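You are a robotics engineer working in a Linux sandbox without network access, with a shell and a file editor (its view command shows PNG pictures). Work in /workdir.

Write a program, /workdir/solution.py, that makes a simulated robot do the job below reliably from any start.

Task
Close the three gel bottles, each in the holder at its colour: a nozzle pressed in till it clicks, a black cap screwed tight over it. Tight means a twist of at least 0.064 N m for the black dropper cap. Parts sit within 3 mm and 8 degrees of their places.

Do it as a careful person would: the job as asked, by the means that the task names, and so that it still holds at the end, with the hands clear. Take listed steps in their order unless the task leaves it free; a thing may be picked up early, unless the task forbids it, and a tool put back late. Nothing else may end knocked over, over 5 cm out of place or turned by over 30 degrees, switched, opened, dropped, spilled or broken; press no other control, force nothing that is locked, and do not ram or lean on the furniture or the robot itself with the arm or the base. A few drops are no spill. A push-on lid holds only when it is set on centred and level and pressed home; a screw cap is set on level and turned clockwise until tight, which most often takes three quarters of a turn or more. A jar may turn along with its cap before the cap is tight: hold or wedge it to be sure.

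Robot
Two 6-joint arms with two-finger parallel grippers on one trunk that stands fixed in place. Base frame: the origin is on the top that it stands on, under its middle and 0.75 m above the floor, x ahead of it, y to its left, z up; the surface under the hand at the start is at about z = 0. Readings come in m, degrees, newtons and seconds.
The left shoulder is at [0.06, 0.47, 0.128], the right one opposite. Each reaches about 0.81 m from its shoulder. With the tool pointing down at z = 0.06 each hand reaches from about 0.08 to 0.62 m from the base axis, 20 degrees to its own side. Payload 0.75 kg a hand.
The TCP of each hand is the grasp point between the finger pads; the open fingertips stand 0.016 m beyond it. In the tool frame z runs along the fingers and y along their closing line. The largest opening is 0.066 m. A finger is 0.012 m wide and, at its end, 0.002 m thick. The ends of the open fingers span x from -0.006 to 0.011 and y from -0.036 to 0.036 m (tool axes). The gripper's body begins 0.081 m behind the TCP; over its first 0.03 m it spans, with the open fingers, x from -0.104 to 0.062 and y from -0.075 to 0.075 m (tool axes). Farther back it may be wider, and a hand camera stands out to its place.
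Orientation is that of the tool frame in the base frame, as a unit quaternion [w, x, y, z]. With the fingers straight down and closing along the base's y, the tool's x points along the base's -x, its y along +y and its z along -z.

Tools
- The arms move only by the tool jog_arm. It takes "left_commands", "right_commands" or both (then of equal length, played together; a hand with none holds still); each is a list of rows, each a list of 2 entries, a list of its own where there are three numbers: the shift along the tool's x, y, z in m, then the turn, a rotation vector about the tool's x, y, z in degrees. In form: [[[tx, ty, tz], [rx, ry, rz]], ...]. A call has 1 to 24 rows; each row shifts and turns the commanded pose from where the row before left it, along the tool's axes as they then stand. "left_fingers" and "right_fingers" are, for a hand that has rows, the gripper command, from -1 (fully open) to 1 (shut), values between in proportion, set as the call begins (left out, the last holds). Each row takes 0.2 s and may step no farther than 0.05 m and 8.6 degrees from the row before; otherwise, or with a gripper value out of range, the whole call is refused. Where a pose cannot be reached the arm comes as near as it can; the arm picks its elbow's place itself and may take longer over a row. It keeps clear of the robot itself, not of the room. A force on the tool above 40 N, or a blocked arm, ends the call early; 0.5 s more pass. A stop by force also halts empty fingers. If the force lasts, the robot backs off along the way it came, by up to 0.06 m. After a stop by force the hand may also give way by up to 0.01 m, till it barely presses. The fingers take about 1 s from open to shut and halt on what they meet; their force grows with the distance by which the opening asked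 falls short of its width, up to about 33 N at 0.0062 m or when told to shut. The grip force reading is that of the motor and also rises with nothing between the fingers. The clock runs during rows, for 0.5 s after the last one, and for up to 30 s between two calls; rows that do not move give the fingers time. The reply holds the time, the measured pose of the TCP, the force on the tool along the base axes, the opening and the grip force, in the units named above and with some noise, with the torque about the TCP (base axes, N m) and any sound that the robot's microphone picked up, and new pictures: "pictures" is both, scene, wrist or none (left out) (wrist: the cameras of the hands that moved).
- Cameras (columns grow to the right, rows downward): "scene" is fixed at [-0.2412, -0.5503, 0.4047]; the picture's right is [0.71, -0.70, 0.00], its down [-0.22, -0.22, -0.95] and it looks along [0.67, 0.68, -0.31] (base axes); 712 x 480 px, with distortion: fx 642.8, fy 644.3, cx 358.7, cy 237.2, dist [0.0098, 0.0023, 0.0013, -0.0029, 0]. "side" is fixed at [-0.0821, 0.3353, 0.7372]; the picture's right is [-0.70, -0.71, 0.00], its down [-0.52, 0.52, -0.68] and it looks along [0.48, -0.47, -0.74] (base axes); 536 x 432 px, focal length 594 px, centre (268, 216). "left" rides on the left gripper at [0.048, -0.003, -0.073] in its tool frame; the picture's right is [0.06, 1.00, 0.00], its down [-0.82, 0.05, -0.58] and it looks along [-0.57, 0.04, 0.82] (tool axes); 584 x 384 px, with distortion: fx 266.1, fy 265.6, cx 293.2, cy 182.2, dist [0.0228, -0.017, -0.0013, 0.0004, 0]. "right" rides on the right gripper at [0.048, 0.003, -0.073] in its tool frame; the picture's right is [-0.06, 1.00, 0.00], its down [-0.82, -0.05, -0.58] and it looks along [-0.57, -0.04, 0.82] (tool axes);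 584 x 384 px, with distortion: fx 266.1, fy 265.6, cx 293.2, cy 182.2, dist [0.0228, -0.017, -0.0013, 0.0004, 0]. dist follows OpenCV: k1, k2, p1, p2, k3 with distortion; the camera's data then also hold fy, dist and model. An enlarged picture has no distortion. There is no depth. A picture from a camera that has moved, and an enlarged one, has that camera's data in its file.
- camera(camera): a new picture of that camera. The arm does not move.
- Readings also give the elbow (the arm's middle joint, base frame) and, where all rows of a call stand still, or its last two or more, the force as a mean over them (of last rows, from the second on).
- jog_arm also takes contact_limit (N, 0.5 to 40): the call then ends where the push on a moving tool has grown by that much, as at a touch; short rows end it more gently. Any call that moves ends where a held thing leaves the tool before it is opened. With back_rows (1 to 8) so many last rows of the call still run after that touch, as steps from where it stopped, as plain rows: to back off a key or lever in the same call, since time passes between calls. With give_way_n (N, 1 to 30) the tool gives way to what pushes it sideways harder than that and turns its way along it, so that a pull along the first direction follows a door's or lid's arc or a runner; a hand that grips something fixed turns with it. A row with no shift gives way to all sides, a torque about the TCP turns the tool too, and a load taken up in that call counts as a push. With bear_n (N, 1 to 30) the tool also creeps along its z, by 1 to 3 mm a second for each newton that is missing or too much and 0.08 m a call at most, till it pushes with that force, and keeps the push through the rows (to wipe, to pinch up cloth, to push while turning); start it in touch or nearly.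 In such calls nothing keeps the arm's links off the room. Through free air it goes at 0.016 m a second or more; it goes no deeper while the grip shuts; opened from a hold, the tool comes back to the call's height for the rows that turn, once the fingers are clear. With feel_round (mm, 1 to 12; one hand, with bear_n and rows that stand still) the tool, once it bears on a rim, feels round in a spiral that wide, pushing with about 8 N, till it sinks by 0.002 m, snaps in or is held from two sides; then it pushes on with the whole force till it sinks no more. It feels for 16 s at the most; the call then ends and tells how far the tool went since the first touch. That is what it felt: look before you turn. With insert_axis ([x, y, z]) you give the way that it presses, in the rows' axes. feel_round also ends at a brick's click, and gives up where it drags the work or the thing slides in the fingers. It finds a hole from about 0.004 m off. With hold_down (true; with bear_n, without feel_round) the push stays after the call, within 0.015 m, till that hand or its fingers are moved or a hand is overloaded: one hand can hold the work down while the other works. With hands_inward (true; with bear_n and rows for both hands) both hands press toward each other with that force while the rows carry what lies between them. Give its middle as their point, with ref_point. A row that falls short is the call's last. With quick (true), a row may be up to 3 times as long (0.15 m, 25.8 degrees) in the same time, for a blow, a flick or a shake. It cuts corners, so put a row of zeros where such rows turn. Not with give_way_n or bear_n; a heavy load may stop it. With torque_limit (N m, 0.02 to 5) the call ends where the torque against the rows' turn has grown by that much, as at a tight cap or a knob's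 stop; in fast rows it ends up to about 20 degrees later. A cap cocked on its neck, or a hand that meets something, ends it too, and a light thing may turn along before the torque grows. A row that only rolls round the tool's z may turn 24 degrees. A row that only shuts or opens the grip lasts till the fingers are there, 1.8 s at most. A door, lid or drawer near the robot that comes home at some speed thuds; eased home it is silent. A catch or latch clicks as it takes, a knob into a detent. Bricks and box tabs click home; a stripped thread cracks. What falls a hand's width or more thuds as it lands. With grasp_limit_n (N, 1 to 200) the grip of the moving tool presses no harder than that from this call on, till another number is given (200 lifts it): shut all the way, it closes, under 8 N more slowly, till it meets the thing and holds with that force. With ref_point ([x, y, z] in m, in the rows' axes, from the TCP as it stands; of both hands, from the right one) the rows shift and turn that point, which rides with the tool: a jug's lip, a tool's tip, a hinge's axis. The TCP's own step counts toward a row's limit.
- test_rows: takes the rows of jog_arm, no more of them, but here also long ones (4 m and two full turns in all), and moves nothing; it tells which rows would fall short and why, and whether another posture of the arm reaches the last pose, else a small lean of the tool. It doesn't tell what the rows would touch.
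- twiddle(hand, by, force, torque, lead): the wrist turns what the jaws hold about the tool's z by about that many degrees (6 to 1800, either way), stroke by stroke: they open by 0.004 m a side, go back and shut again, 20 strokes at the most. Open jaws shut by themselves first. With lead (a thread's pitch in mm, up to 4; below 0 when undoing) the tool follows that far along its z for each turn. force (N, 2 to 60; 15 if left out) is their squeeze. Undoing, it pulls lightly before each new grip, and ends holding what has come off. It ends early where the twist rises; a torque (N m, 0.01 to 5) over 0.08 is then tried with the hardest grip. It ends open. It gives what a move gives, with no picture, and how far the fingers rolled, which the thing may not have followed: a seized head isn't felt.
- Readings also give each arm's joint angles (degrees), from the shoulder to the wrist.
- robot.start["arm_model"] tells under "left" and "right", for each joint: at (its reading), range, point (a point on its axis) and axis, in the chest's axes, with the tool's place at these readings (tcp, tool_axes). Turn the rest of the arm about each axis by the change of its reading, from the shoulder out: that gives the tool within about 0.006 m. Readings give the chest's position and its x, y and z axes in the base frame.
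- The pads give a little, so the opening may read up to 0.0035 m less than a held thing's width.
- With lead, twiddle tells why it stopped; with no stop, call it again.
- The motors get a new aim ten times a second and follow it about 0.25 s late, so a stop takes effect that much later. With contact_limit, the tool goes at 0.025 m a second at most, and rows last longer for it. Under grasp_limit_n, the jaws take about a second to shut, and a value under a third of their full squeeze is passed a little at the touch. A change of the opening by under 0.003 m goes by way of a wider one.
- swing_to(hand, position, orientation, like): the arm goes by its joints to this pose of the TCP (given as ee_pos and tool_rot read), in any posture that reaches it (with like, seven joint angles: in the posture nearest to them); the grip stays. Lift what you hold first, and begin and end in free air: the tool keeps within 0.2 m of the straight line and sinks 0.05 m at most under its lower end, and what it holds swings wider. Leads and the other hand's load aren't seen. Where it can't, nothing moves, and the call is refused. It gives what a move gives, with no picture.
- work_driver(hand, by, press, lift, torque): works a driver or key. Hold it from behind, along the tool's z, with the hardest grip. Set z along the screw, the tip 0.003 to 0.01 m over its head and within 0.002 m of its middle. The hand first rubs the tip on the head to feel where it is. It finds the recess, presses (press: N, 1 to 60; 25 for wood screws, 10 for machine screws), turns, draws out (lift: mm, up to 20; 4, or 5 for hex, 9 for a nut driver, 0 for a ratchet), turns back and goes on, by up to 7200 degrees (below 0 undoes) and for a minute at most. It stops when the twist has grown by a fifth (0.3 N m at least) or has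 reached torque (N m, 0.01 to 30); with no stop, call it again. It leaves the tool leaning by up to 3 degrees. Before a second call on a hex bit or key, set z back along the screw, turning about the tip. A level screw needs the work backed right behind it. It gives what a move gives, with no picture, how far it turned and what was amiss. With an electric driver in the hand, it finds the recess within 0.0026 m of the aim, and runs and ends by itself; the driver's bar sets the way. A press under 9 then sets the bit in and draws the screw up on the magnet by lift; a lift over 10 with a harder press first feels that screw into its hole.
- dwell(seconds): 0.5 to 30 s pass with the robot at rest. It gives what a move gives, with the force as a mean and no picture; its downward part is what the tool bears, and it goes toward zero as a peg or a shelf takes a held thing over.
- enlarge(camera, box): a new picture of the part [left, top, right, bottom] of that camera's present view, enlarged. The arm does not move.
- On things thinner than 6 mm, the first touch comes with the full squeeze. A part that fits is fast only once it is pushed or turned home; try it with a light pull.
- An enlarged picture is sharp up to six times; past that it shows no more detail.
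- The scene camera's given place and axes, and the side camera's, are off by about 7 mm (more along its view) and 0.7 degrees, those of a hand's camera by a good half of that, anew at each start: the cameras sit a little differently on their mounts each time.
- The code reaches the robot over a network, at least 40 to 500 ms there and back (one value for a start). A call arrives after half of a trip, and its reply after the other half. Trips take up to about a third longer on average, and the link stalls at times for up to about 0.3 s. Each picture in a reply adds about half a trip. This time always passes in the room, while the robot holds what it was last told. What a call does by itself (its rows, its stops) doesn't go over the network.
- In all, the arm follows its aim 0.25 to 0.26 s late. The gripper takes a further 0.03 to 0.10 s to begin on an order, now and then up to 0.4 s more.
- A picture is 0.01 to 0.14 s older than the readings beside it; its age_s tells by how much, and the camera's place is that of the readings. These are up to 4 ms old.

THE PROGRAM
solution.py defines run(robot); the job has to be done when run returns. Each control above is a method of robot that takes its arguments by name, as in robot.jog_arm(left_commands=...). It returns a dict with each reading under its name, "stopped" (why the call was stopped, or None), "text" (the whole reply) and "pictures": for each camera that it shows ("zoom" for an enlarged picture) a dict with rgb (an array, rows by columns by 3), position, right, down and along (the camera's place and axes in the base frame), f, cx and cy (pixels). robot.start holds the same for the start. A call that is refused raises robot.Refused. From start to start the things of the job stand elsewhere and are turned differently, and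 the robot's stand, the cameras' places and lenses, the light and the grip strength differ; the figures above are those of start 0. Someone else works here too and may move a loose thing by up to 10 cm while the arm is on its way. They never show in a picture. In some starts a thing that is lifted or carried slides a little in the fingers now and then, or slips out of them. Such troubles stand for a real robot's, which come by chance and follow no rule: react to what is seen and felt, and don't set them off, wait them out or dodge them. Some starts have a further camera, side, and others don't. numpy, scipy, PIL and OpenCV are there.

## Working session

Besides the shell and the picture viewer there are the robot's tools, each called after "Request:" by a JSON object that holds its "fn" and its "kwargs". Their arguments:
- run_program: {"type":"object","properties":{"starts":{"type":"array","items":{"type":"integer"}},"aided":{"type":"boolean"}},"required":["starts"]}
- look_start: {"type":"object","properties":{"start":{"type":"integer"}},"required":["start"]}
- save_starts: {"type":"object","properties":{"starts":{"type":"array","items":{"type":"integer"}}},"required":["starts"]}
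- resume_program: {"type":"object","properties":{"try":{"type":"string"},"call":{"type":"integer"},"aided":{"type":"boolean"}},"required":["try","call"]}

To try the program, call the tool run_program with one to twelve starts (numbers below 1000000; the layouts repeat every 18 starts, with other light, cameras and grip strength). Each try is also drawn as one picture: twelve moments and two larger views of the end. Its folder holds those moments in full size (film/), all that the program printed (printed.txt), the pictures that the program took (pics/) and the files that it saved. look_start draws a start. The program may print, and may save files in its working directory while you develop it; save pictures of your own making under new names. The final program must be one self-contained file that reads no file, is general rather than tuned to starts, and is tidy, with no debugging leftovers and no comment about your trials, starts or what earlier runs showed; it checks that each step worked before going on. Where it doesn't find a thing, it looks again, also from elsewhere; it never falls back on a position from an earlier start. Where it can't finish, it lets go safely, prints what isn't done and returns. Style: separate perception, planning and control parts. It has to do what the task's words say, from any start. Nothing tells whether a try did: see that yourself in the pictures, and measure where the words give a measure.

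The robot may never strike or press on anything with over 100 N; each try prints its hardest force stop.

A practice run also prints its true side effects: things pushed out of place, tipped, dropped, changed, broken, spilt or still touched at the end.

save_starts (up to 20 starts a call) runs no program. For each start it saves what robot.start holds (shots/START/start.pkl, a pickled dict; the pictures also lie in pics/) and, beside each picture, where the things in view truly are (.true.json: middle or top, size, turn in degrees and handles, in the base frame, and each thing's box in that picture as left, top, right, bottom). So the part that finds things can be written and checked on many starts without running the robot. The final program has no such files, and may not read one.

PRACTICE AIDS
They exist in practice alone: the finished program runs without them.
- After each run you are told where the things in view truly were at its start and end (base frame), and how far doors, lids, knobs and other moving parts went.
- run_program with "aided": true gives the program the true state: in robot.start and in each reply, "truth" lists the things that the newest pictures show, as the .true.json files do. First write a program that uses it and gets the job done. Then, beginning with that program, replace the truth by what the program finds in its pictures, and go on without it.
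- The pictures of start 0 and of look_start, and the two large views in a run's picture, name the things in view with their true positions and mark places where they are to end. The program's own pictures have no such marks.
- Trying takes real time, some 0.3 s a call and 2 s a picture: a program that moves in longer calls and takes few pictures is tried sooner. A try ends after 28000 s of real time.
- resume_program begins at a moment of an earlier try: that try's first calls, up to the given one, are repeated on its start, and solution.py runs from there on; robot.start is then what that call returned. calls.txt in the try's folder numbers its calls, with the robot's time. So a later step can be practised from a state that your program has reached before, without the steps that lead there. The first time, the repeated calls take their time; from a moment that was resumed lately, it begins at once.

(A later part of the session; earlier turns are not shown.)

```bash
cd /workdir && sed -n 420,723p dev/src/20_perception.py
```

```text
def greyness(view):
    """From 1 on the board and on paper to -1 on the wooden table."""
    red, _, blue = cv2.split(view.image)
    warmth = (red - blue) / (red + blue + 10)
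    return np.clip((np.percentile(warmth[view.clear > 0], 85) - warmth) * 12 - 1.2, -1, 1)


def best_border(layer, yaws, inner, outer):
    """The level frame in which a map is highest in one rectangle and lowest in a wider one around it."""
    best = (-np.inf, None)
    for yaw in yaws:
        kernel = np.zeros((161, 161), np.float32)
        for corners, value in ((outer, -1), (inner, 1)):
            cells = apply(level_frame(0, 0, 0, yaw), corners)[:, 1::-1] / CELL + 80
            cv2.fillConvexPoly(kernel, np.int32(cells * 16), value, shift=4)
        kernel /= np.where(kernel > 0, (kernel > 0).sum(), (kernel < 0).sum())
        scores = cv2.filter2D(layer, -1, kernel, borderType=cv2.BORDER_CONSTANT)
        cell = np.unravel_index(scores.argmax(), scores.shape)
        best = max(best, (scores[cell], level_frame(*GROUND[cell], yaw)), key=lambda found: found[0])
    return best[1]


def find_board(views):
    grey = vote(views, map(greyness, views), GROUND + UP * BOARD_TOP)
    return best_border(grey, np.arange(-130, -49, 2) * DEG, rectangle(0, BOARD_SIZE),
                       rectangle(0, np.add(BOARD_SIZE, 0.03)))


def fixture_score(name, pose, views):
    agreement, weight = sum(support(view, pose, FIXTURE_EDGES[name], 0.5 * MM) for view in views)[:, 0]
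    return agreement / (weight + 3)


def fit_fixture(name, pose, views, reaches):
    pose = fit(pose, np.zeros(3), lambda *_: FIXTURE_EDGES[name], views, spread(0.02, 1e-4, 1e-5, 0.1), reaches)
    return level_frame(*pose[:2, 3], 0, heading(pose))


def find_leaflet(views, board):
    """The leaflet stands behind the board; its lower edge shows as a grey strip on the table."""
    paper = vote(views, map(greyness, views), GROUND + UP * LEAFLET_FOOT)
    paper[apply(inverse(board), GROUND)[..., 1] < BOARD_SIZE[1] / 2] = -1
    width = LEAFLET_SIZE[0]
    pose = best_border(paper, np.arange(-110, -69, 1.5) * DEG, rectangle(0, (width, 0.03), (0, 0.015)),
                       rectangle(0, (width + 0.06, 0.05), (0, 0.005)))
    pose = fit_fixture("leaflet", pose, views, np.array([14, 10, 7, 5, 3]) * MM)
    return pose if fixture_score("leaflet", pose, views) > 0.25 else None


def holder_hulls(holder):
    return [apply(holder, np.vstack([rectangle(z, HOLDER_SIZE) for z in (BOARD_TOP, HOLDER_TOP)]))]


def masked(views, parts):
    """The same pictures without what these parts hide."""
    hulls = [hull for part in parts for hull in apply(part.pose, part.kind.solid.corners)]
    return [view.without(hulls) for view in views]


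def track_holder(scene, views):
    """Fit the holder anew, with all that stands in it. Tells whether it was seen."""
    before, fits = scene.holder, []
    for guess in [before] + [pair.holder for pair in holder_dots(views)[:2]]:
        scene.move_holder(guess)
        clear = masked(views, scene.parts)
        pose = fit_fixture("holder", guess, clear, np.array([6, 4, 3, 2, 1, 0.5]) * MM)
        fits.append((fixture_score("holder", pose, clear) + 0.03 * (guess is before), pose))
    score, pose = max(fits, key=lambda found: found[0])
    scene.move_holder(pose if score > 0.68 else before)
    return score > 0.68


# --------------------------------------------------------------------------------------
# Parts
# --------------------------------------------------------------------------------------

LIKELY = 0.55


def part_scores(part, views, width, shifts=np.zeros((1, 3))):
    """How well the pictures bear out a part at each of these shifts. A nozzle is judged for light and shade alike."""
    scores = []
    for look in [part] + [replace(part, shaded=True)] * (part.kind is NOZZLE and not part.shaded):
        agreement, weight = sum(support(view, part.pose, look.edges(view, part.pose), width, shifts) for view in views)
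        scores.append(agreement / (weight + 4))
    return np.mean(scores, 0)


def scan(part, views, across, up, fine=False):
    """The part, shifted to where its edges are borne out best."""
    grain = part.kind.detail * (0.4 if fine else 1)
    shifts = lattice(across, up, 1.8 * grain)
    scores = part_scores(part, views, 1.1 * grain, shifts)
    best = (scores - fine * 12 * np.linalg.norm(shifts, axis=1)).argmax()
    return replace(part, pose=shifted(part.pose, shifts[best]), score=scores[best])


def refine(part, views, firmness, reaches=(2.5, 1.8, 1.2, 0.8, 0.5)):
    pose = fit(part.pose, UP * part.kind.bulk, part.edges, views, firmness, np.array(reaches) * part.kind.detail)
    if not part.kind.square:
        pose[:3, :3] = align(part.pose[:3, 2], pose[:3, 2]) @ part.pose[:3, :3]
    part = replace(part, pose=pose)
    return replace(part, score=part_scores(part, views, 0.4 * MM)[0])


def in_hand(part, view):
    """Fit a held part, which may have slid or swung between the fingers since it was gripped."""
    part, axes = replace(part, shaded=part.kind is NOZZLE), view.tool[:3, :3]
    slides = np.array(list(itertools.product(np.arange(-10, 11), [0], np.arange(-6, 13, 2)))) * 0.4 * part.kind.detail
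    pads, found = apply(view.tool, UP * GRIP_DEPTH), []
    for swing in np.arange(-30, 31, 3) * DEG:
        swung = replace(part, pose=nudged(part.pose, np.r_[0, 0, 0, axes[:, 1] * swing], pads))
        scores = part_scores(swung, [view], 0.4 * part.kind.detail, slides @ axes.T)
        scores -= np.linalg.norm(slides * (1, 0, 0.6), axis=1) * 15 + abs(swing) * 0.5
        found.append((scores.max(), shifted(swung.pose, axes @ slides[scores.argmax()])))
    part.pose = max(found, key=lambda pair: pair[0])[1]
    both = np.kron(np.eye(2), axes)
    firmness = np.diag(np.array([1 * MM, 0.3 * MM, 1 * MM, 0.5 * DEG, 3 * DEG, 1 * DEG]) ** -2.0)
    return refine(part, [view], both @ firmness @ both.T, (0.9, 0.7, 0.5))


def stand(part, views, floor):
    """Fit a part that stands upright on a floor of known height."""
    pose = level_frame(*part.middle[:2], floor, heading(part.pose))
    part = refine(replace(part, pose=pose), views, spread(5 * MM, 0.05 * DEG, 0.1 * MM, 20 * DEG))
    return replace(part, pose=level_frame(*part.pose[:3, 3], heading(part.pose)))


def settle(part, views, scene):
    """Fit a part freely, and again as standing on its floor if it turns out to be upright."""
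    part = refine(part, views, spread(5 * MM, 12 * DEG))
    floors = {scene.floor(part.middle + shift) for shift in lattice(4 * MM, 0, 4 * MM)}
    floor = min(floors, key=lambda z: abs(z - part.pose[2, 3]))
    if lean(part.pose) < 12 * DEG and abs(floor - part.pose[2, 3]) < 4 * MM:
        standing = stand(part, views, floor)
        return standing if standing.score > part.score - 0.08 else part
    return part


def guesses(kind, colour, spot, floor, upright):
    """The ways in which a part may stand, or else lie or lean, about a spot."""
    if upright:
        angles = [(yaw, 0, 0) for yaw in range(0, 90 if kind.square else 1, 10)]
    else:
        postures = [(90, 0), (90, 25), (90, -25), (60, 0)] if kind.square else [(98, 0), (70, 0)]
        angles = [(yaw, tilt, roll) for yaw in range(0, 360, 15) for tilt, roll in postures]
    for yaw, tilt, roll in np.array(angles) * DEG:
        rotation = about(2, yaw) @ about(1, tilt) @ about(2, roll)
        height = max(floor - 4 * MM, 4 * MM) + kind.radius * np.sin(tilt) + kind.bulk * max(np.cos(tilt), 0)
        yield Part(kind, colour, frame(rotation, np.r_[spot[:2], height] - rotation[:, 2] * kind.bulk))


def best_views(views, spot, radius, count):
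    """Near views, from differing sides, that show the room around a spot."""
    around = spot + lattice(radius, 0, radius)
    merits = {view: view.sees(view.project(around)).mean() ** 3 * view.scale(spot) for view in views}
    chosen = []
    while len(chosen) < count and max(merits.values(), default=0) > 150:
        chosen.append(max(merits, key=merits.get))
        way = unit(chosen[-1].eye - spot)
        merits = {view: merit * min(1.0, 0.4 + np.linalg.norm(unit(view.eye - spot) - way))
                  for view, merit in merits.items() if view is not chosen[-1]}
    return chosen


def examine(kind, colour, spot, views, scene):
    """The pose that best explains the pictures of a spot as showing a part of this kind."""
    views, best = best_views(views, spot, kind.length / 3, 4), Part(kind, colour, np.eye(4))
    floor = min(scene.floor(spot + shift) for shift in lattice(5 * MM, 0, 5 * MM))
    for upright in (True, False):
        if len(views) >= 2 and best.score < kind.sure:
            scanned = sorted((scan(guess, views, 5.5 * kind.detail, 5.5 * MM)
                              for guess in guesses(kind, colour, spot, floor, upright)), key=lambda part: -part.score)
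            best = max([best] + [settle(part, views, scene) for part in scanned[:2 if upright else 5]],
                       key=lambda part: part.score)
    return best


def without_specks(layer):
    """A layer without the bright patches that are short in every direction."""
    ends = np.rint(22 * about(2, np.arange(8) * np.pi / 8)[:, :2, 0]).astype(int)
    lines = [cv2.line(np.zeros((45, 45), np.uint8), 22 - end, 22 + end, 1) for end in ends]
    return np.float32(np.max([cv2.dilate(cv2.erode(layer, line), line[::-1, ::-1]) for line in lines], 0))


def likeness(view, kind, colour):
    """For each pixel, from 0 to 1, how much it looks like a part: coloured, dark, or a pale speck with a shadow."""
    if colour:
        return np.float32(painted(view.image)[colour])
    brightness = view.image.max(2)
    usual = np.median(brightness[view.clear > 0])
    if kind is CAP:
        return np.clip((0.6 - brightness / usual) * 4, 0, 1)
    blue = np.uint8(cv2.GaussianBlur(view.image[..., 2], (0, 0), 0.7))
    pale = view.image.min(2) > np.maximum(0.7 * brightness, 0.6 * usual)
    lit = pale * np.clip((blue / (without_specks(blue) + 5) - 1) * 10, 0, 1)
    shadow = np.clip(((255 - without_specks(255 - blue)) / (np.float32(blue) + 5) - 1) * 8, 0, 1)
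    return np.minimum(2 * np.sqrt(cv2.GaussianBlur(lit, (0, 0), 3) * cv2.GaussianBlur(shadow, (0, 0), 4)), 1)


def free_ground(scene, points):
    """Whether a loose part could be at these points."""
    x, y = points[..., 0], points[..., 1]
    free = (np.hypot(x, y) > 0.07) & (np.hypot(x - 0.04, np.abs(y) - 0.47) > 0.13) & (y > -0.47)
    if scene.leaflet is not None:
        face = apply(inverse(scene.leaflet @ LEAFLET_FACE), points)
        free &= (face[..., 2] > 2 * MM) | (np.abs(face[..., 0]) > LEAFLET_SIZE[0] / 2)
    return free


def spots(kind, colour, views, scene):
    """Places where all pictures show something like a part of this kind, the likeliest first."""
    layers = [likeness(view, kind, colour) for view in views]
    heights = np.linspace(kind.radius - 2 * MM, BOARD_TOP + kind.length / 2, 3)
    votes = np.array([vote(views, layers, GROUND + UP * z, 0.8) ** 2 * free_ground(scene, GROUND + UP * z)
                      for z in heights])
    votes = ndimage.gaussian_filter(votes, (0.6, *[0.6 * kind.radius / CELL] * 2))
    peaks = (votes == ndimage.maximum_filter(votes, (5, *[int(2.5 * kind.radius / CELL) | 1] * 2))) & (votes > 0.02)
    for level, row, column in np.argwhere(peaks)[np.argsort(-votes[peaks])]:
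        yield GROUND[row, column] + UP * heights[level]


def find_parts(kind, colour, count, views, scene):
    """Up to count parts of one kind that the scene does not hold yet."""
    views = masked(views, scene.parts)
    fixtures = holder_hulls(scene.holder) if kind is NOZZLE else []
    if scene.leaflet is not None:
        fixtures.append(apply(scene.leaflet, LEAFLET_CORNERS))
    found = [] if colour else on_seats(kind, views, scene)

    def apart(point):
        return all(np.linalg.norm(point - part.middle) > kind.radius + part.kind.radius - 3 * MM
                   for part in scene.parts + found)

    def merit(part):
        return part.score - 0.2 * any(np.linalg.norm(part.middle - place) < 12 * MM for place in scene.vacant)

    for spot in itertools.islice(filter(apart, spots(kind, colour, [view.without(fixtures) for view in views], scene)),
                                 count + 5):
        if sum(merit(part) > kind.sure - 0.05 for part in found) >= count:
            break
        part = examine(kind, colour, spot, views, scene)
        if part.score > LIKELY and apart(part.middle):
            found.append(part)
    return sorted(found, key=merit, reverse=True)[:count]


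def on_seats(kind, views, scene):
    """Parts that lie loose on the stacks which are ready for them."""
    found = []
    for colour in scene.lacking(kind):
        part = Part(kind, None, shifted(scene.seat(kind, colour), UP * kind.loose))
        near = best_views(views, part.middle + UP * kind.radius, kind.radius / 2, 3)
        if near[1:]:
            found.append(refine(scan(part, near, 2 * MM, 4 * MM), near, spread(2 * MM, 3 * DEG)))
    return [part for part in found if part.score > kind.sure - 0.05]


def confirm(part, views, scene):
    """The part fitted anew from close by, if it is still about where it was thought to be."""
    views, fits = masked(views, [other for other in scene.parts if in_front(other, part, views)]), []
    for shaded in {False, part.kind is NOZZLE}:
        found = scan(replace(part, shaded=shaded), views, 16 * MM, 0, fine=True)
        if part.upright:
            fits.append(stand(found, views, part.pose[2, 3]))
        else:
            fits.append(refine(found, views, spread(3 * MM, 3 * DEG, 0.7 * MM)))
    best = max(fits, key=lambda found: found.score)
    return best if best.score > (0.62 if best.shaded else 0.45) else None


def in_front(other, part, views):
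    return other is not part and all(np.linalg.norm(other.middle - view.eye) < np.linalg.norm(part.middle - view.eye)
                                     for view in views)


def track_stack(scene, colour, view):
    """Fit the bottle of a stack anew from above, as it has some play in its pocket. Tells whether it was seen."""
    stack = scene.stacks[colour]
    bottle = replace(stack[0], kind=BOTTLE_WITH_NOZZLE if stack[1:] else BOTTLE, sunk=45 * MM)
    bottle = stand(scan(bottle, [view], 4 * MM, 0), [view], POCKET_FLOOR)
    if bottle.score > 0.45:
        for part in stack:
            part.pose = shifted(bottle.pose, UP * part.kind.seat)
    return bottle.score > 0.45


def stands(bottle, views):
    """False if the pictures show well that a bottle is not in its pocket."""
    body = bottle.pose[:3, 3] + UP * 50 * MM
    pixels = [(view, view.project(body + lattice(8 * MM, 0, 4 * MM))[None]) for view in views]
    shares = [view.sample(np.float32(painted(view.image)[bottle.colour]), at).mean()
              for view, at in pixels if view.sees(at).all()]
    return len(shares) < 2 or max(shares) > 0.15


def review(scene, views, held=None):
    """Bring the scene up to date: find the holder again, check what stands in it, and look for missing parts."""
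    if track_holder(scene, views):
        for stack in scene.stacks.values():
            if stack and not stands(stack[0], views):
                stack.clear()
    for kind, colour, count in scene.missing(held):
        scene.loose += find_parts(kind, colour, count, views, scene)
```

```bash
cd /workdir && cat dev/src/30_planning.py
```

```text
# ======================================================================================
# Planning
# ======================================================================================

HOVER = 55 * MM             # length of the straight way to and from a grip
FAR = 30 * MM               # clearances beyond this are all alike
TIGHT = 2.5 * MM            # least clearance on a slow, straight way

# Boxes in the tool frame (x, y and z ranges): rail, motor, and the two camera housings.
HAND_BOXES = np.array([[(-24, 30), (-75, 75), (-96, -72)], [(-35, 12), (-20, 20), (-130, -96)],
                       [(-108, -55), (-21, 21), (-135, -95)], [(20, 62), (-10, 10), (-90, -68)]]) * MM


def box_skin(ranges):
    """Points spread over a box's faces."""
    grid = np.stack(np.meshgrid(*(np.linspace(a, b, int((b - a) / (15 * MM)) + 2) for a, b in ranges)), -1)
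    points = grid.reshape(-1, 3)
    return points[np.isclose(points[:, :, None], ranges).any((1, 2))]


def finger_skin():
    points = []
    for z in np.array([15.6, 10, 4, -3, -10, -20, -32, -45, -58]) * MM:
        x0, x1, y0, y1 = (np.interp(-z, -FINGER_SECTIONS[:, 0], column) for column in FINGER_SECTIONS.T[1:])
        points += [(x, y, z) for x in np.linspace(x0, x1, 3 if z > -15 * MM else 4) for y in (y0, y1)]
    return np.array(points)


FINGER_SKIN = finger_skin()
BODY_SKIN = np.vstack([box_skin(ranges) for ranges in HAND_BOXES])
CAMERA_CORNERS = np.array(list(itertools.product(*HAND_BOXES[2])))


def ready_opening(kind):
    return kind.width + 12 * MM


class Room:
    """The things that a hand must keep clear of, as boxes with rounded upright edges."""

    def __init__(self, scene=None, without=(), hands=()):
        self.things = []
        self.add(np.eye(4), (0.104, 0.104), 0, 0.035, corner=0.052)
        self.add(np.eye(4), (0.084, 0.084), 0, 0.1, corner=0.042)
        self.add(np.eye(4), (0.05, 0.05), 0, 0.9, corner=0.025)
        for y in (0.47, -0.47):
            self.add(level_frame(0.03, y, 0), (0.26, 0.21), 0, 0.03, corner=0.04)
            self.add(level_frame(0.06, y, 0), (0.16, 0.16), 0, 0.2, corner=0.08)
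        self.add(level_frame(0.32, -0.7, 0), (0.6, 0.45), 0, 0.09)
        for hand in hands:
            self.add(hand, (0.23, 0.23), -0.26, 0.02, corner=0.115)
        if scene is None:
            self.add(level_frame(0.3, 0, 0), (1.0, 1.0), 0, 0.12)
            self.add(level_frame(0.6, 0, 0), (0.2, 0.7), 0, 0.27)
            return
        self.add(scene.board, BOARD_SIZE, -0.1, BOARD_TOP, give=1.5 * MM)
        self.add(scene.board @ level_frame(0, RACK_AHEAD, 0), RACK_SIZE, 0, RACK_TOP, give=1 * MM)
        self.add(scene.holder, HOLDER_SIZE, 0, HOLDER_TOP)
        if scene.leaflet is not None:
            face = scene.leaflet @ LEAFLET_FACE @ level_frame(0, LEAFLET_SIZE[1] / 2, 0)
            self.add(face, LEAFLET_SIZE, -0.1, 0)
        for part in scene.parts:
            if part not in without:
                self.add_part(part)

    def add(self, pose, size, low, high, corner=0.0, give=0.0):
        corners = apply(pose, np.vstack([rectangle(z, size) for z in (low, high)]))
        self.things.append((inverse(pose @ frame(position=UP * (low + high) / 2)),
                            np.r_[size, high - low] / 2, corner, give, corners.min(0), corners.max(0)))

    def add_part(self, part):
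        kind = part.kind
        shoulder, neck = {BOTTLE: (60 * MM, 10 * MM), NOZZLE: (20 * MM, 4 * MM), CAP: (28 * MM, 8.5 * MM)}[kind]
        self.add(part.pose, (2 * kind.radius,) * 2, 0, shoulder, corner=3 * MM if kind.square else kind.radius)
        self.add(part.pose, (2 * neck,) * 2, 0, kind.length, corner=neck)

    def distance(self, points, reach=FAR, table=True):
        """From each of a list of points to the nearest thing; only right up to reach."""
        nearest = points[:, 2] + 1.5 * MM if table else np.full(len(points), reach)
        x, y, z = np.ascontiguousarray(points.T)
        for back, half, corner, give, low, high in self.things:
            near = np.flatnonzero((z < high[2] + reach) & (y > low[1] - reach) & (y < high[1] + reach)
                                  & (x > low[0] - reach) & (x < high[0] + reach))
            out = np.abs(apply(back, points[near])) - half + (corner, corner, 0)
            flat = np.hypot(*np.maximum(out[:, :2], 0).T) + np.minimum(out[:, :2].max(1), 0) - corner
            gap = np.maximum(np.maximum(flat, out[:, 2]), np.hypot(np.maximum(flat, 0), np.maximum(out[:, 2], 0)))
            nearest[near] = np.minimum(nearest[near], gap + give)
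        return nearest

    def clearance(self, model, q, opening, load=np.zeros((0, 3))):
        """How far an arm stays from everything, and from itself, at each of a list of readings."""
        if not len(q):
            return np.zeros(0)
        tool, elbow, wrist, _ = model.chain.links(model.true_joints(q))
        fingers = np.vstack([finger(FINGER_SKIN, opening, side) for side in (1, -1)])
        skin = apply(tool, np.vstack([fingers, BODY_SKIN, load]))
        padding = np.r_[(FINGER_SKIN[0, 2] - fingers[:, 2]) * 0.03, [3 * MM] * len(BODY_SKIN), np.zeros(len(load))]
        gaps = self.distance(skin.reshape(-1, 3)).reshape(len(q), -1) - padding
        forearm = wrist[:, None] + np.linspace(0, 1, 11)[:, None] * (elbow - wrist)[:, None]
        limbs = np.concatenate([apply(tool, np.outer([-0.13, -0.16, -0.19], UP)), forearm], 1)
        limb_gaps = self.distance(limbs.reshape(-1, 3), 0.08).reshape(len(q), -1) - 0.042
        own = np.linalg.norm(apply(tool, CAMERA_CORNERS)[:, :, None] - forearm[:, None], axis=-1).min((1, 2)) - 0.025
        return np.minimum.reduce([gaps.min(1), limb_gaps.min(1), own, np.full(len(q), FAR)])


def joint_room(model, q):
    """The angle to the nearest joint limit, a stretched elbow or a straight wrist; NaN out of reach."""
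    low, high = model.chain.limits.T
    return np.minimum(q - np.maximum(low, np.array([-180, -180, 24, -180, 15, -180]) * DEG), high - q).min(-1)


def strain(model, room, poses, opening):
    """What it costs to hold the tool at each of these poses; infinite where it cannot be there."""
    q = model.joints(poses)
    spare, cost = joint_room(model, q), np.full(len(poses), np.inf)
    able = np.flatnonzero(spare > 3 * DEG)
    gap = room.clearance(model, q[able], opening)
    cost[able] = np.where(gap < TIGHT, np.inf, np.maximum(12 * MM - gap, 0) / (4 * MM))
    return cost + np.nan_to_num(np.maximum(25 * DEG - spare, 0) / (12 * DEG) + np.abs(q[:, 5]) / 8)


def backed_off(poses, length=HOVER):
    return poses @ frame(position=-UP * length)


def between(a, b):
    """Joint angles from a to b, in small steps."""
    return np.linspace(a, b, int((np.abs(b - a) / (1, 1, 1, 2, 2, 4)).max() / (1.2 * DEG)) + 2)


def straight(model, start, end, step=3 * MM):
    """Readings that take the tool in a straight line from one pose to another."""
    change = difference(end, start)
    count = int(max(np.linalg.norm(change[:3]) / step, np.linalg.norm(change[3:]) / (step * 8))) + 1
    return model.joints(np.array([nudged(start, change * share) for share in np.arange(1, count + 1) / count]))


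def route(model, room, start, end, opening, load=np.zeros((0, 3))):
    """Joint angles that lead from start to end: up, across by way of one stop if need be, and down."""
    spare = min(joint_room(model, start) - 2 * DEG, 0)

    def gap(path):
        return room.clearance(model, path, opening, load).min() if (joint_room(model, path) > spare).all() else -np.inf

    def rises(q):
        pose = model.pose(q)
        least = min(gap(q[None]), TIGHT) - 0.5 * MM
        paths = [np.vstack([q, straight(model, pose, shifted(pose, UP * height), 10 * MM)])
                 for height in (0.0, 0.025, 0.05, 0.08, 0.12)]
        return paths[:1] + [path for path in paths[1:] if np.isfinite(path).all() and gap(path) > least]

    def over(x, y, z):
        return model.joints(frame(DOWN, (x, y * np.sign(model.chain.shoulder[1]), z)))

    ends = sorted(itertools.product(rises(start), rises(end)), key=lambda pair: len(pair[0]) + len(pair[1]))
    stops = [np.r_[over(x, y, z)[:5], (start[5] + end[5]) / 2]
             for z in (0.2, 0.27) for y in (0.1, 0.25) for x in (0.24, 0.32, 0.17)]
    for margin in (18 * MM, 8 * MM):
        for up, down in ends:
            if gap(np.array([up[-1], down[-1]])) > margin and gap(between(up[-1], down[-1])) > margin:
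                return [up, between(up[-1], down[-1]), down[::-1]]
    up, down = ends[-1]
    for margin in (8 * MM, min(gap(np.array([up[-1], down[-1]])), 5 * MM) - 1 * MM):
        for stop in [(up[-1] + down[-1]) / 2] + sorted(stops, key=lambda q: np.abs(q - up[-1] / 2 - down[-1] / 2).sum()):
            across = [between(up[-1], stop), between(stop, down[-1])]
            if gap(np.vstack(across)) > max(margin, 0):
                return [up, *across, down[::-1]]
    return None


def grip_pose(kind, slant):
    """The tool's pose in a part's frame, the fingers closing along its y and slanting from its axis."""
    sideways = np.minimum(np.abs(slant) / (40 * DEG), 1)
    height = np.interp(sideways, (0, 1), kind.grip_heights)
    off_centre = 2.5 * MM * (sideways if kind is CAP else np.ones_like(sideways))
    touch = np.stack([off_centre, 0 * sideways, GRIP_DEPTH + 0 * sideways], -1)
    return frame(about(1, slant) @ DOWN, height[..., None] * UP) @ frame(position=-touch)


def centred(pose, planned):
    """A part's pose in the tool frame once the closing fingers have squared it up as planned."""
    swing = turn_vector(pose[:3, :3] @ planned[:3, :3].T)[1]
    pads = apply(inverse(planned), UP * GRIP_DEPTH)
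    slide = (apply(pose, pads) - UP * GRIP_DEPTH) * (1, 0, 1)
    return nudged(planned, np.r_[slide, 0, swing, 0], UP * GRIP_DEPTH)


def resting(kind, spot, yaws, tilt):
    """Poses of a part whose bulk is over a spot and whose lowest point is on it."""
    lowest = (kind.solid.corners @ about(1, tilt)[2]).min()
    rotations = about(2, yaws) @ about(1, tilt)
    return frame(rotations, spot - UP * lowest - rotations[..., 2] * kind.bulk * (1, 1, 0))


@dataclass
class Move:
    """One pick and place. The part's frame is first spun about its axis so that the fingers close along its y."""
    side: str
    spin: float
    slant: float
    cost: float
    target: np.ndarray = None
    last: bool = False


class Planner:
    """Finds the next move that brings a part nearer to its seat: straight there, or by way of the table."""

    YAWS = np.arange(0, 360, 15) * DEG

    def __init__(self, models, scene, part, colour, parked):
        self.models, self.scene, self.part, self.kind = models, scene, part, part.kind
        self.seat = scene.seat(part.kind, colour)
        self.rooms = {side: Room(scene, [part], [parked[other] for other in SIDES if other != side]) for side in SIDES}
        self.spots = self.free_spots()
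        self.seatings = {side: self.best_seating(side, Room(scene, [part, *scene.stacks[colour]])) for side in SIDES}

    def rate(self, side, poses, room=None):
        """The cost of gripping or letting go at these poses, the ways there and back included."""
        model, room, opening = self.models[side], room or self.rooms[side], ready_opening(self.kind)
        tilt, roll = np.pi - lean(poses), np.abs(np.arcsin(poses[:, 2, 1]))
        cost = np.where((tilt < 62 * DEG) & (roll < 32 * DEG), (tilt / (40 * DEG)) ** 2 + roll / (10 * DEG), np.inf)
        for way, width, share in ((poses, opening, 1), (backed_off(poses, HOVER / 2), opening, 0.1),
                                  (backed_off(poses), WIDE_OPEN, 0.3), (shifted(poses, UP * HOVER), opening, 0.3)):
            able = np.isfinite(cost)
            cost[able] += share * strain(model, room, way[able], width)
        return cost

    def spins(self, part):
        if self.kind.square:
            return np.arange(4) * np.pi / 2
        return self.YAWS + np.arctan2(part.pose[2, 1], part.pose[2, 0])

    def picks(self, part):
        """The best grip on a part for each hand and slant."""
        slants = np.array([0, -15, 15, -30, 30]) if part.upright else np.arange(-120, 121, 4)
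        spins, found = self.spins(part), []
        poses = part.pose @ frame(about(2, spins)) @ grip_pose(self.kind, slants * DEG)[:, None]
        for side in SIDES:
            costs = self.rate(side, poses.reshape(-1, 4, 4)).reshape(len(slants), -1)
            found += [Move(side, spins[cost.argmin()], slant * DEG, cost.min())
                      for slant, cost in zip(slants, costs) if np.isfinite(cost.min())]
        return sorted(found, key=lambda move: move.cost)

    def best_seating(self, side, room):
        targets = self.seat @ frame(about(2, np.arange(4) * np.pi / 2 if self.kind.square else self.YAWS))
        grips = targets @ grip_pose(self.kind, np.array(0.0))
        costs = self.rate(side, grips, room) + strain(self.models[side], room, backed_off(grips, HOVER + 15 * MM),
                                                      self.kind.width) * 0.1
        return costs.min(), targets[costs.argmin()]

    def free_spots(self):
        """Level places to put a part down, roomy ones near its seat first."""
        grid = np.array([(x, y, 0.0) for x in np.arange(0.12, 0.48, 0.02) for y in np.arange(-0.38, 0.39, 0.02)])
        reach = self.kind.length - self.kind.bulk + 5 * MM
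        floors = np.array([[self.scene.floor(point + shift) for shift in lattice(reach, 0, reach)] for point in grid])
        grid = (grid + UP * floors[:, :1])[(np.ptp(floors, axis=1) == 0) & (floors[:, 0] <= BOARD_TOP)]
        room = Room(self.scene, [self.part])
        room.things = [thing for thing in room.things if thing[-1][2] > BOARD_TOP + MM]
        space = room.distance(grid * (1, 1, 0) + UP * 0.015, 0.1, table=False)
        merits = np.minimum(space, reach + 0.03) - 0.1 * np.linalg.norm(grid - self.seat[:3, 3], axis=1)
        merits[(space < reach + 8 * MM) | ~free_ground(self.scene, grid)] = -np.inf
        for place in self.scene.blocked:
            merits[np.linalg.norm((grid - place)[:, :2], axis=1) < 0.05] = -np.inf
        spots = []
        while np.isfinite(merits.max()) and len(spots) < 20:
            spots.append(grid[merits.argmax()])
            merits[np.linalg.norm(grid - spots[-1], axis=1) < 0.065] = -np.inf
        return spots

    def puts(self, picks, spot, tilts, yaws):
        """Moves that leave the part on a spot at one of these tilts, the easiest first."""
        targets = np.concatenate([resting(self.kind, spot, yaws, tilt) for tilt in tilts])
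        extra = np.minimum(lean(targets), 20 * DEG) / (10 * DEG)
        moves = []
        for pick in picks:
            costs = pick.cost + extra + self.rate(pick.side, targets @ grip_pose(self.kind, np.array(pick.slant)))
            moves += [replace(pick, cost=cost, target=target) for cost, target in zip(costs, targets) if cost < np.inf]
        return sorted(moves, key=lambda move: move.cost)

    def stagings(self, part, picks, lying):
        """Moves worth trying that stand the part on a free spot, or else lay it down there."""
        if lying:
            picks = [pick for side in SIDES for pick in [pick for pick in picks if pick.side == side][:2]]
            for spot in self.spots[:8]:
                moves = self.puts(picks, spot, (self.kind.lying, -self.kind.lying), self.YAWS[::3])
                headings = {}
                for move in moves:
                    headings.setdefault(tuple(np.round(move.target[:2, 2], 2)), move)
                yield from headings.values()
        else:
            picks = [pick for pick in picks if abs(pick.slant) < 61 * DEG]
            slack = 0.0 if part.upright else self.kind.rights_itself
            best = [move for spot in self.spots
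                    for move in self.puts(picks, spot, sorted({-slack, 0.0, slack}), self.YAWS[::2])[:1]]
            yield from sorted(best, key=lambda move: round(move.cost))

    def search(self, part, depth):
        picks = self.picks(part)
        direct = [replace(pick, cost=pick.cost + self.seatings[pick.side][0], target=self.seatings[pick.side][1],
                          last=True) for pick in picks if part.upright and pick.slant == 0]
        direct = min(direct, key=lambda move: move.cost, default=None)
        if direct and np.isfinite(direct.cost):
            return direct
        for lying in (False, True)[:min(depth, 1 if part.upright else 2)]:
            for move in self.stagings(part, picks, lying):
                pose = move.target if lying else level_frame(*move.target[:3, 3], heading(move.target))
                if self.search(replace(part, pose=pose), depth - 1):
                    return move
        return None

    def resting_place(self, side, grip):
        """Where to put the part down with the grip that a hand has on it: upright if that can be."""
        spins = np.arctan2(grip[1, 1], grip[0, 1]) - np.pi / 2
        for tilt in (0.0, self.kind.lying, -self.kind.lying):
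            targets = np.concatenate([resting(self.kind, spot, self.YAWS[::2], tilt) for spot in self.spots[:8]])
            targets = targets @ frame(about(2, -spins))
            costs = self.rate(side, targets @ grip) + np.arange(len(targets)) / 50
            if np.isfinite(costs.min()):
                return targets[costs.argmin()]
        return None

    def next_move(self):
        if all(cost == np.inf for cost, _ in self.seatings.values()):
            return None
        return self.search(self.part, 1) or self.search(self.part, 2)


def viewpoints(model, room, point, distance):
    """Readings from which a hand's camera has a point clear of the fingers, and the ways it then looks."""
    ahead = model.mount[:3, 3] + distance * np.array([-np.sin(17 * DEG), 0, np.cos(17 * DEG)])
    rotations = np.concatenate([about(2, Planner.YAWS) @ DOWN @ about(1, tilt * DEG) for tilt in (0, 15, -15, -30)])
    poses = frame(rotations, point) @ frame(position=-ahead)
    costs = strain(model, room, poses, WIDE_OPEN) + (np.pi - lean(poses)) / (40 * DEG)
    able = costs < 3.5
    return model.joints(poses[able]), unit(point - (poses[able] @ model.mount)[:, :3, 3]), costs[able]


def stroke_range(model, room, q, opening):
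    """How far the tool can roll about its z from where it is: anticlockwise (below zero) and clockwise."""
    ends = []
    for way in (-1, 1):
        rolls = way * np.arange(0, 361, 5) * DEG
        path = q + np.outer(rolls, np.eye(6)[5] * model.chain.sign)
        free = (np.abs(path[:, 5]) < 165 * DEG) & (room.clearance(model, path, opening) > 4 * MM)
        ends.append(rolls[np.argmin(free[1:])])
    return ends
```

```bash
cd /workdir && cat dev/src/40_control.py
```

```text
# ======================================================================================
# Control
# ======================================================================================

STILL = [[0, 0, 0], [0, 0, 0]]


class Trouble(Exception):
    """A step did not work out."""


class NoWay(Trouble):
    """A move was not begun, as there is no room for it."""


def paced(chain, path, pace):
    """Joint angles along a path, one set for each row, that start and end gently."""
    poses = chain.pose(path)
    steps = inverse(poses[:-1]) @ poses[1:]
    lengths = np.maximum(np.linalg.norm(steps[:, :3, 3], axis=1) / (35 * MM),
                         np.linalg.norm(turn_vector(steps[:, :3, :3]), axis=1) / (7.5 * DEG))
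    marks = np.r_[0, np.cumsum(lengths + 1e-9)]
    for count in itertools.count(1):
        row = np.arange(count)
        strides = np.minimum(pace, np.minimum(0.3 * (row + 1), 0.04 * 2.2 ** np.minimum(count - 1 - row, 5)))
        if strides.sum() >= marks[-1]:
            reached = np.cumsum(strides) * marks[-1] / strides.sum()
            return np.array([np.interp(reached, marks, angles) for angles in path.T]).T


def ramp(start, end, rows):
    return list(np.linspace(start, end, rows + 1)[1:])


class Arm:
    """Drives one arm. Its joints are springs between aim and reading, and friction gives each some play."""

    STIFFNESS = np.array([43, 265, 227, 10, 37, 10.0])      # N m per radian
    SHOULDER, WRIST = [1], [3, 4]

    def __init__(self, robot, side):
        self.robot, self.side, self.model = robot, side, ArmModel(robot.start, side)
        self.slack, self.sounds = np.zeros(6), ""
        self.note(robot.start)

    def note(self, reply):
        self.reply, self.opening = reply, reply[f"{self.side}_opening"]
        self.sounds += str(reply.get("heard") or "")
        self.q = self.model.chain.joints(tool_reading(reply, self.side))

    @property
    def pose(self):
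        return self.model.pose(self.q)

    @property
    def aims(self):
        return self.q + self.slack

    @property
    def twist(self):
        """The torque with which the wrist turns the tool clockwise about its z, friction included."""
        return -np.dot(self.reply[f"{self.side}_wrist_torque"], self.pose[:3, 2])

    def steady_twist(self):
        """The mean of a few readings of the twist."""
        twists = []
        for _ in range(4):
            self.aim([self.aims] * 2)
            twists.append(self.twist)
        return np.mean(twists)

    def lever(self, q):
        return np.linalg.norm((self.model.chain.links(q)[2] - self.model.chain.shoulder)[:2])

    def sag(self, q):
        """How far the joints' aims lead them at the middle of their play."""
        return np.array([0, 0.5 - 2.75 * self.lever(q), -0.55, 0, 0.12, 0]) * DEG

    def play(self, q):
        return np.array([0.15, max(0.3, 1.7 * self.lever(q)), 0.42, 0.2, 0.2, 0.2]) * DEG

    def jog(self, rows, opening=None, **options):
        if opening is not None:
            options[f"{self.side}_fingers"] = float(np.clip(1 - 2 * opening / WIDE_OPEN, -1, 1))
        try:
            self.note(self.robot.jog_arm(**{f"{self.side}_commands": rows}, **options))
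        except self.robot.Refused as refusal:
            raise Trouble(f"the {self.side} arm refused to move: {refusal}") from refusal

    def aim(self, aims, **options):
        """Lead the joints' aims from where they are through a list of others."""
        poses = self.model.chain.pose(np.array([q + self.sag(q) for q in (self.aims, *aims)]))
        rows = [[step[:3, 3].round(7).tolist(), (turn_vector(step[:3, :3]) / DEG).round(5).tolist()]
                for step in inverse(poses[:-1]) @ poses[1:]]
        for first in range(0, len(rows), 24):
            self.jog(rows[first:first + 24], **options)
            if self.reply["stopped"]:
                self.slack = -self.sag(self.q)
                raise Trouble(f"the {self.side} arm stopped: {self.reply['stopped']}")
        self.slack = aims[-1] - self.q

    def follow(self, *paths, pace=1.0, free=True):
        """Move along joint paths. In free air the joints are known to end at the edge of their play."""
        aims, q, slack = [], self.q, self.slack
        for path in paths:
            for stop in paced(self.model.chain, np.vstack([q, path]), pace):
                q, slack = stop, np.clip(slack + 25 * (stop - q), -self.play(stop), self.play(stop))
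                aims.append(q + slack)
        self.aim(aims)
        if free:
            self.slack = slack

    def slide(self, pose, pace=0.3, free=True):
        """Move the tool in a straight line."""
        path = straight(self.model, self.pose, pose)
        if not (joint_room(self.model, path) > 0).all():
            raise Trouble(f"the {self.side} arm cannot reach")
        self.follow(path, pace=pace, free=free)

    def approach(self, pose):
        """Move the tool in a straight line, and give way if it is held up by something."""
        self.slide(pose, pace=0.2)
        if (pose - self.pose)[:3, 3] @ pose[:3, 2] > 7 * MM:
            self.relax()
            raise Trouble(f"something is in the way of the {self.side} hand")

    def retreat(self, pose):
        """Move the tool in a straight line as far as the arm reaches."""
        path = straight(self.model, self.pose, pose)
        path = path[np.logical_and.accumulate(joint_room(self.model, path) > min(joint_room(self.model, self.q), 0) - DEG)]
        if len(path):
            self.follow(path, pace=0.3)

    def rest(self):
        self.aim([self.aims] * 3)

    def relax(self):
        self.aim(ramp(self.aims, self.q, 2))

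    def trim(self, point, target, across, up):
        """Bring a point that rides on the tool near a target by short pulses of the wrist and the shoulder."""
        self.relax()
        allowed = np.array([across, across, up])
        for _ in range(7):
            self.slack = np.zeros(6)
            here = apply(self.pose, point)
            miss = (target - here) / allowed
            if np.hypot(*miss[:2]) < 1 and abs(miss[2]) < 1:
                break
            slopes = self.model.chain.jacobian(self.model.true_joints(self.q), here) / allowed[:, None]
            for joints in (self.WRIST, self.WRIST + self.SHOULDER):
                step = np.zeros(6)
                step[joints] = np.linalg.lstsq(slopes[:, joints], miss, rcond=None)[0]
                if np.abs(miss - slopes @ step).max() < 0.9:
                    break
            step[np.abs(step) * np.linalg.norm(slopes, axis=0) < 0.4] = 0
            beyond = self.q + step + np.sign(step) * self.play(self.q)
            self.aim([*ramp(self.q, beyond, 3), beyond, beyond, self.q + step])

    def way_down(self, point):
        """How a point that rides on the tool moves for each metre that the shoulder lowers it."""
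        way = self.model.chain.jacobian(self.model.true_joints(self.q), apply(self.pose, point))[:, 1]
        return -way / way[2]

    def lower(self, depth):
        """Sink by the shoulder alone, which keeps the other joints stuck where they are."""
        reach = self.model.chain.jacobian(self.q, self.pose[:3, 3])[2, 1]
        goal = self.aims
        goal[1] = self.q[1] - depth / reach + self.play(self.q)[1]
        self.aim(ramp(self.aims, goal, 4))

    def press(self, force, rows=4):
        """Push straight down on what the tool rests on."""
        torques = -force * self.model.chain.jacobian(self.q, self.pose[:3, 3])[2]
        self.aim(ramp(self.aims, self.q + torques / self.STIFFNESS + np.clip(torques, -1, 1) * self.play(self.q), rows))

    def bear(self, force):
        """Push down till the tool sinks no more."""
        for _ in range(5):
            height = self.pose[2, 3]
            self.press(force)
            if height - self.pose[2, 3] < 0.7 * MM:
                break

    def roll(self, angle):
        """Turn the tool clockwise about its z by the last joint alone, and wait for a steady reading."""
        goal = self.aims
        goal[5] += self.model.chain.sign * angle
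        self.aim(ramp(self.aims, goal, int(abs(angle) / (8 * DEG)) + 1) + [goal] * 2)

    def grip(self, opening, force=200):
        aims = self.aims
        self.jog([STILL], opening, grasp_limit_n=force)
        self.slack = aims - self.q

    def look(self):
        self.aim([self.aims], pictures="wrist")
        return self.model.place(View(self.reply, self.side))
```

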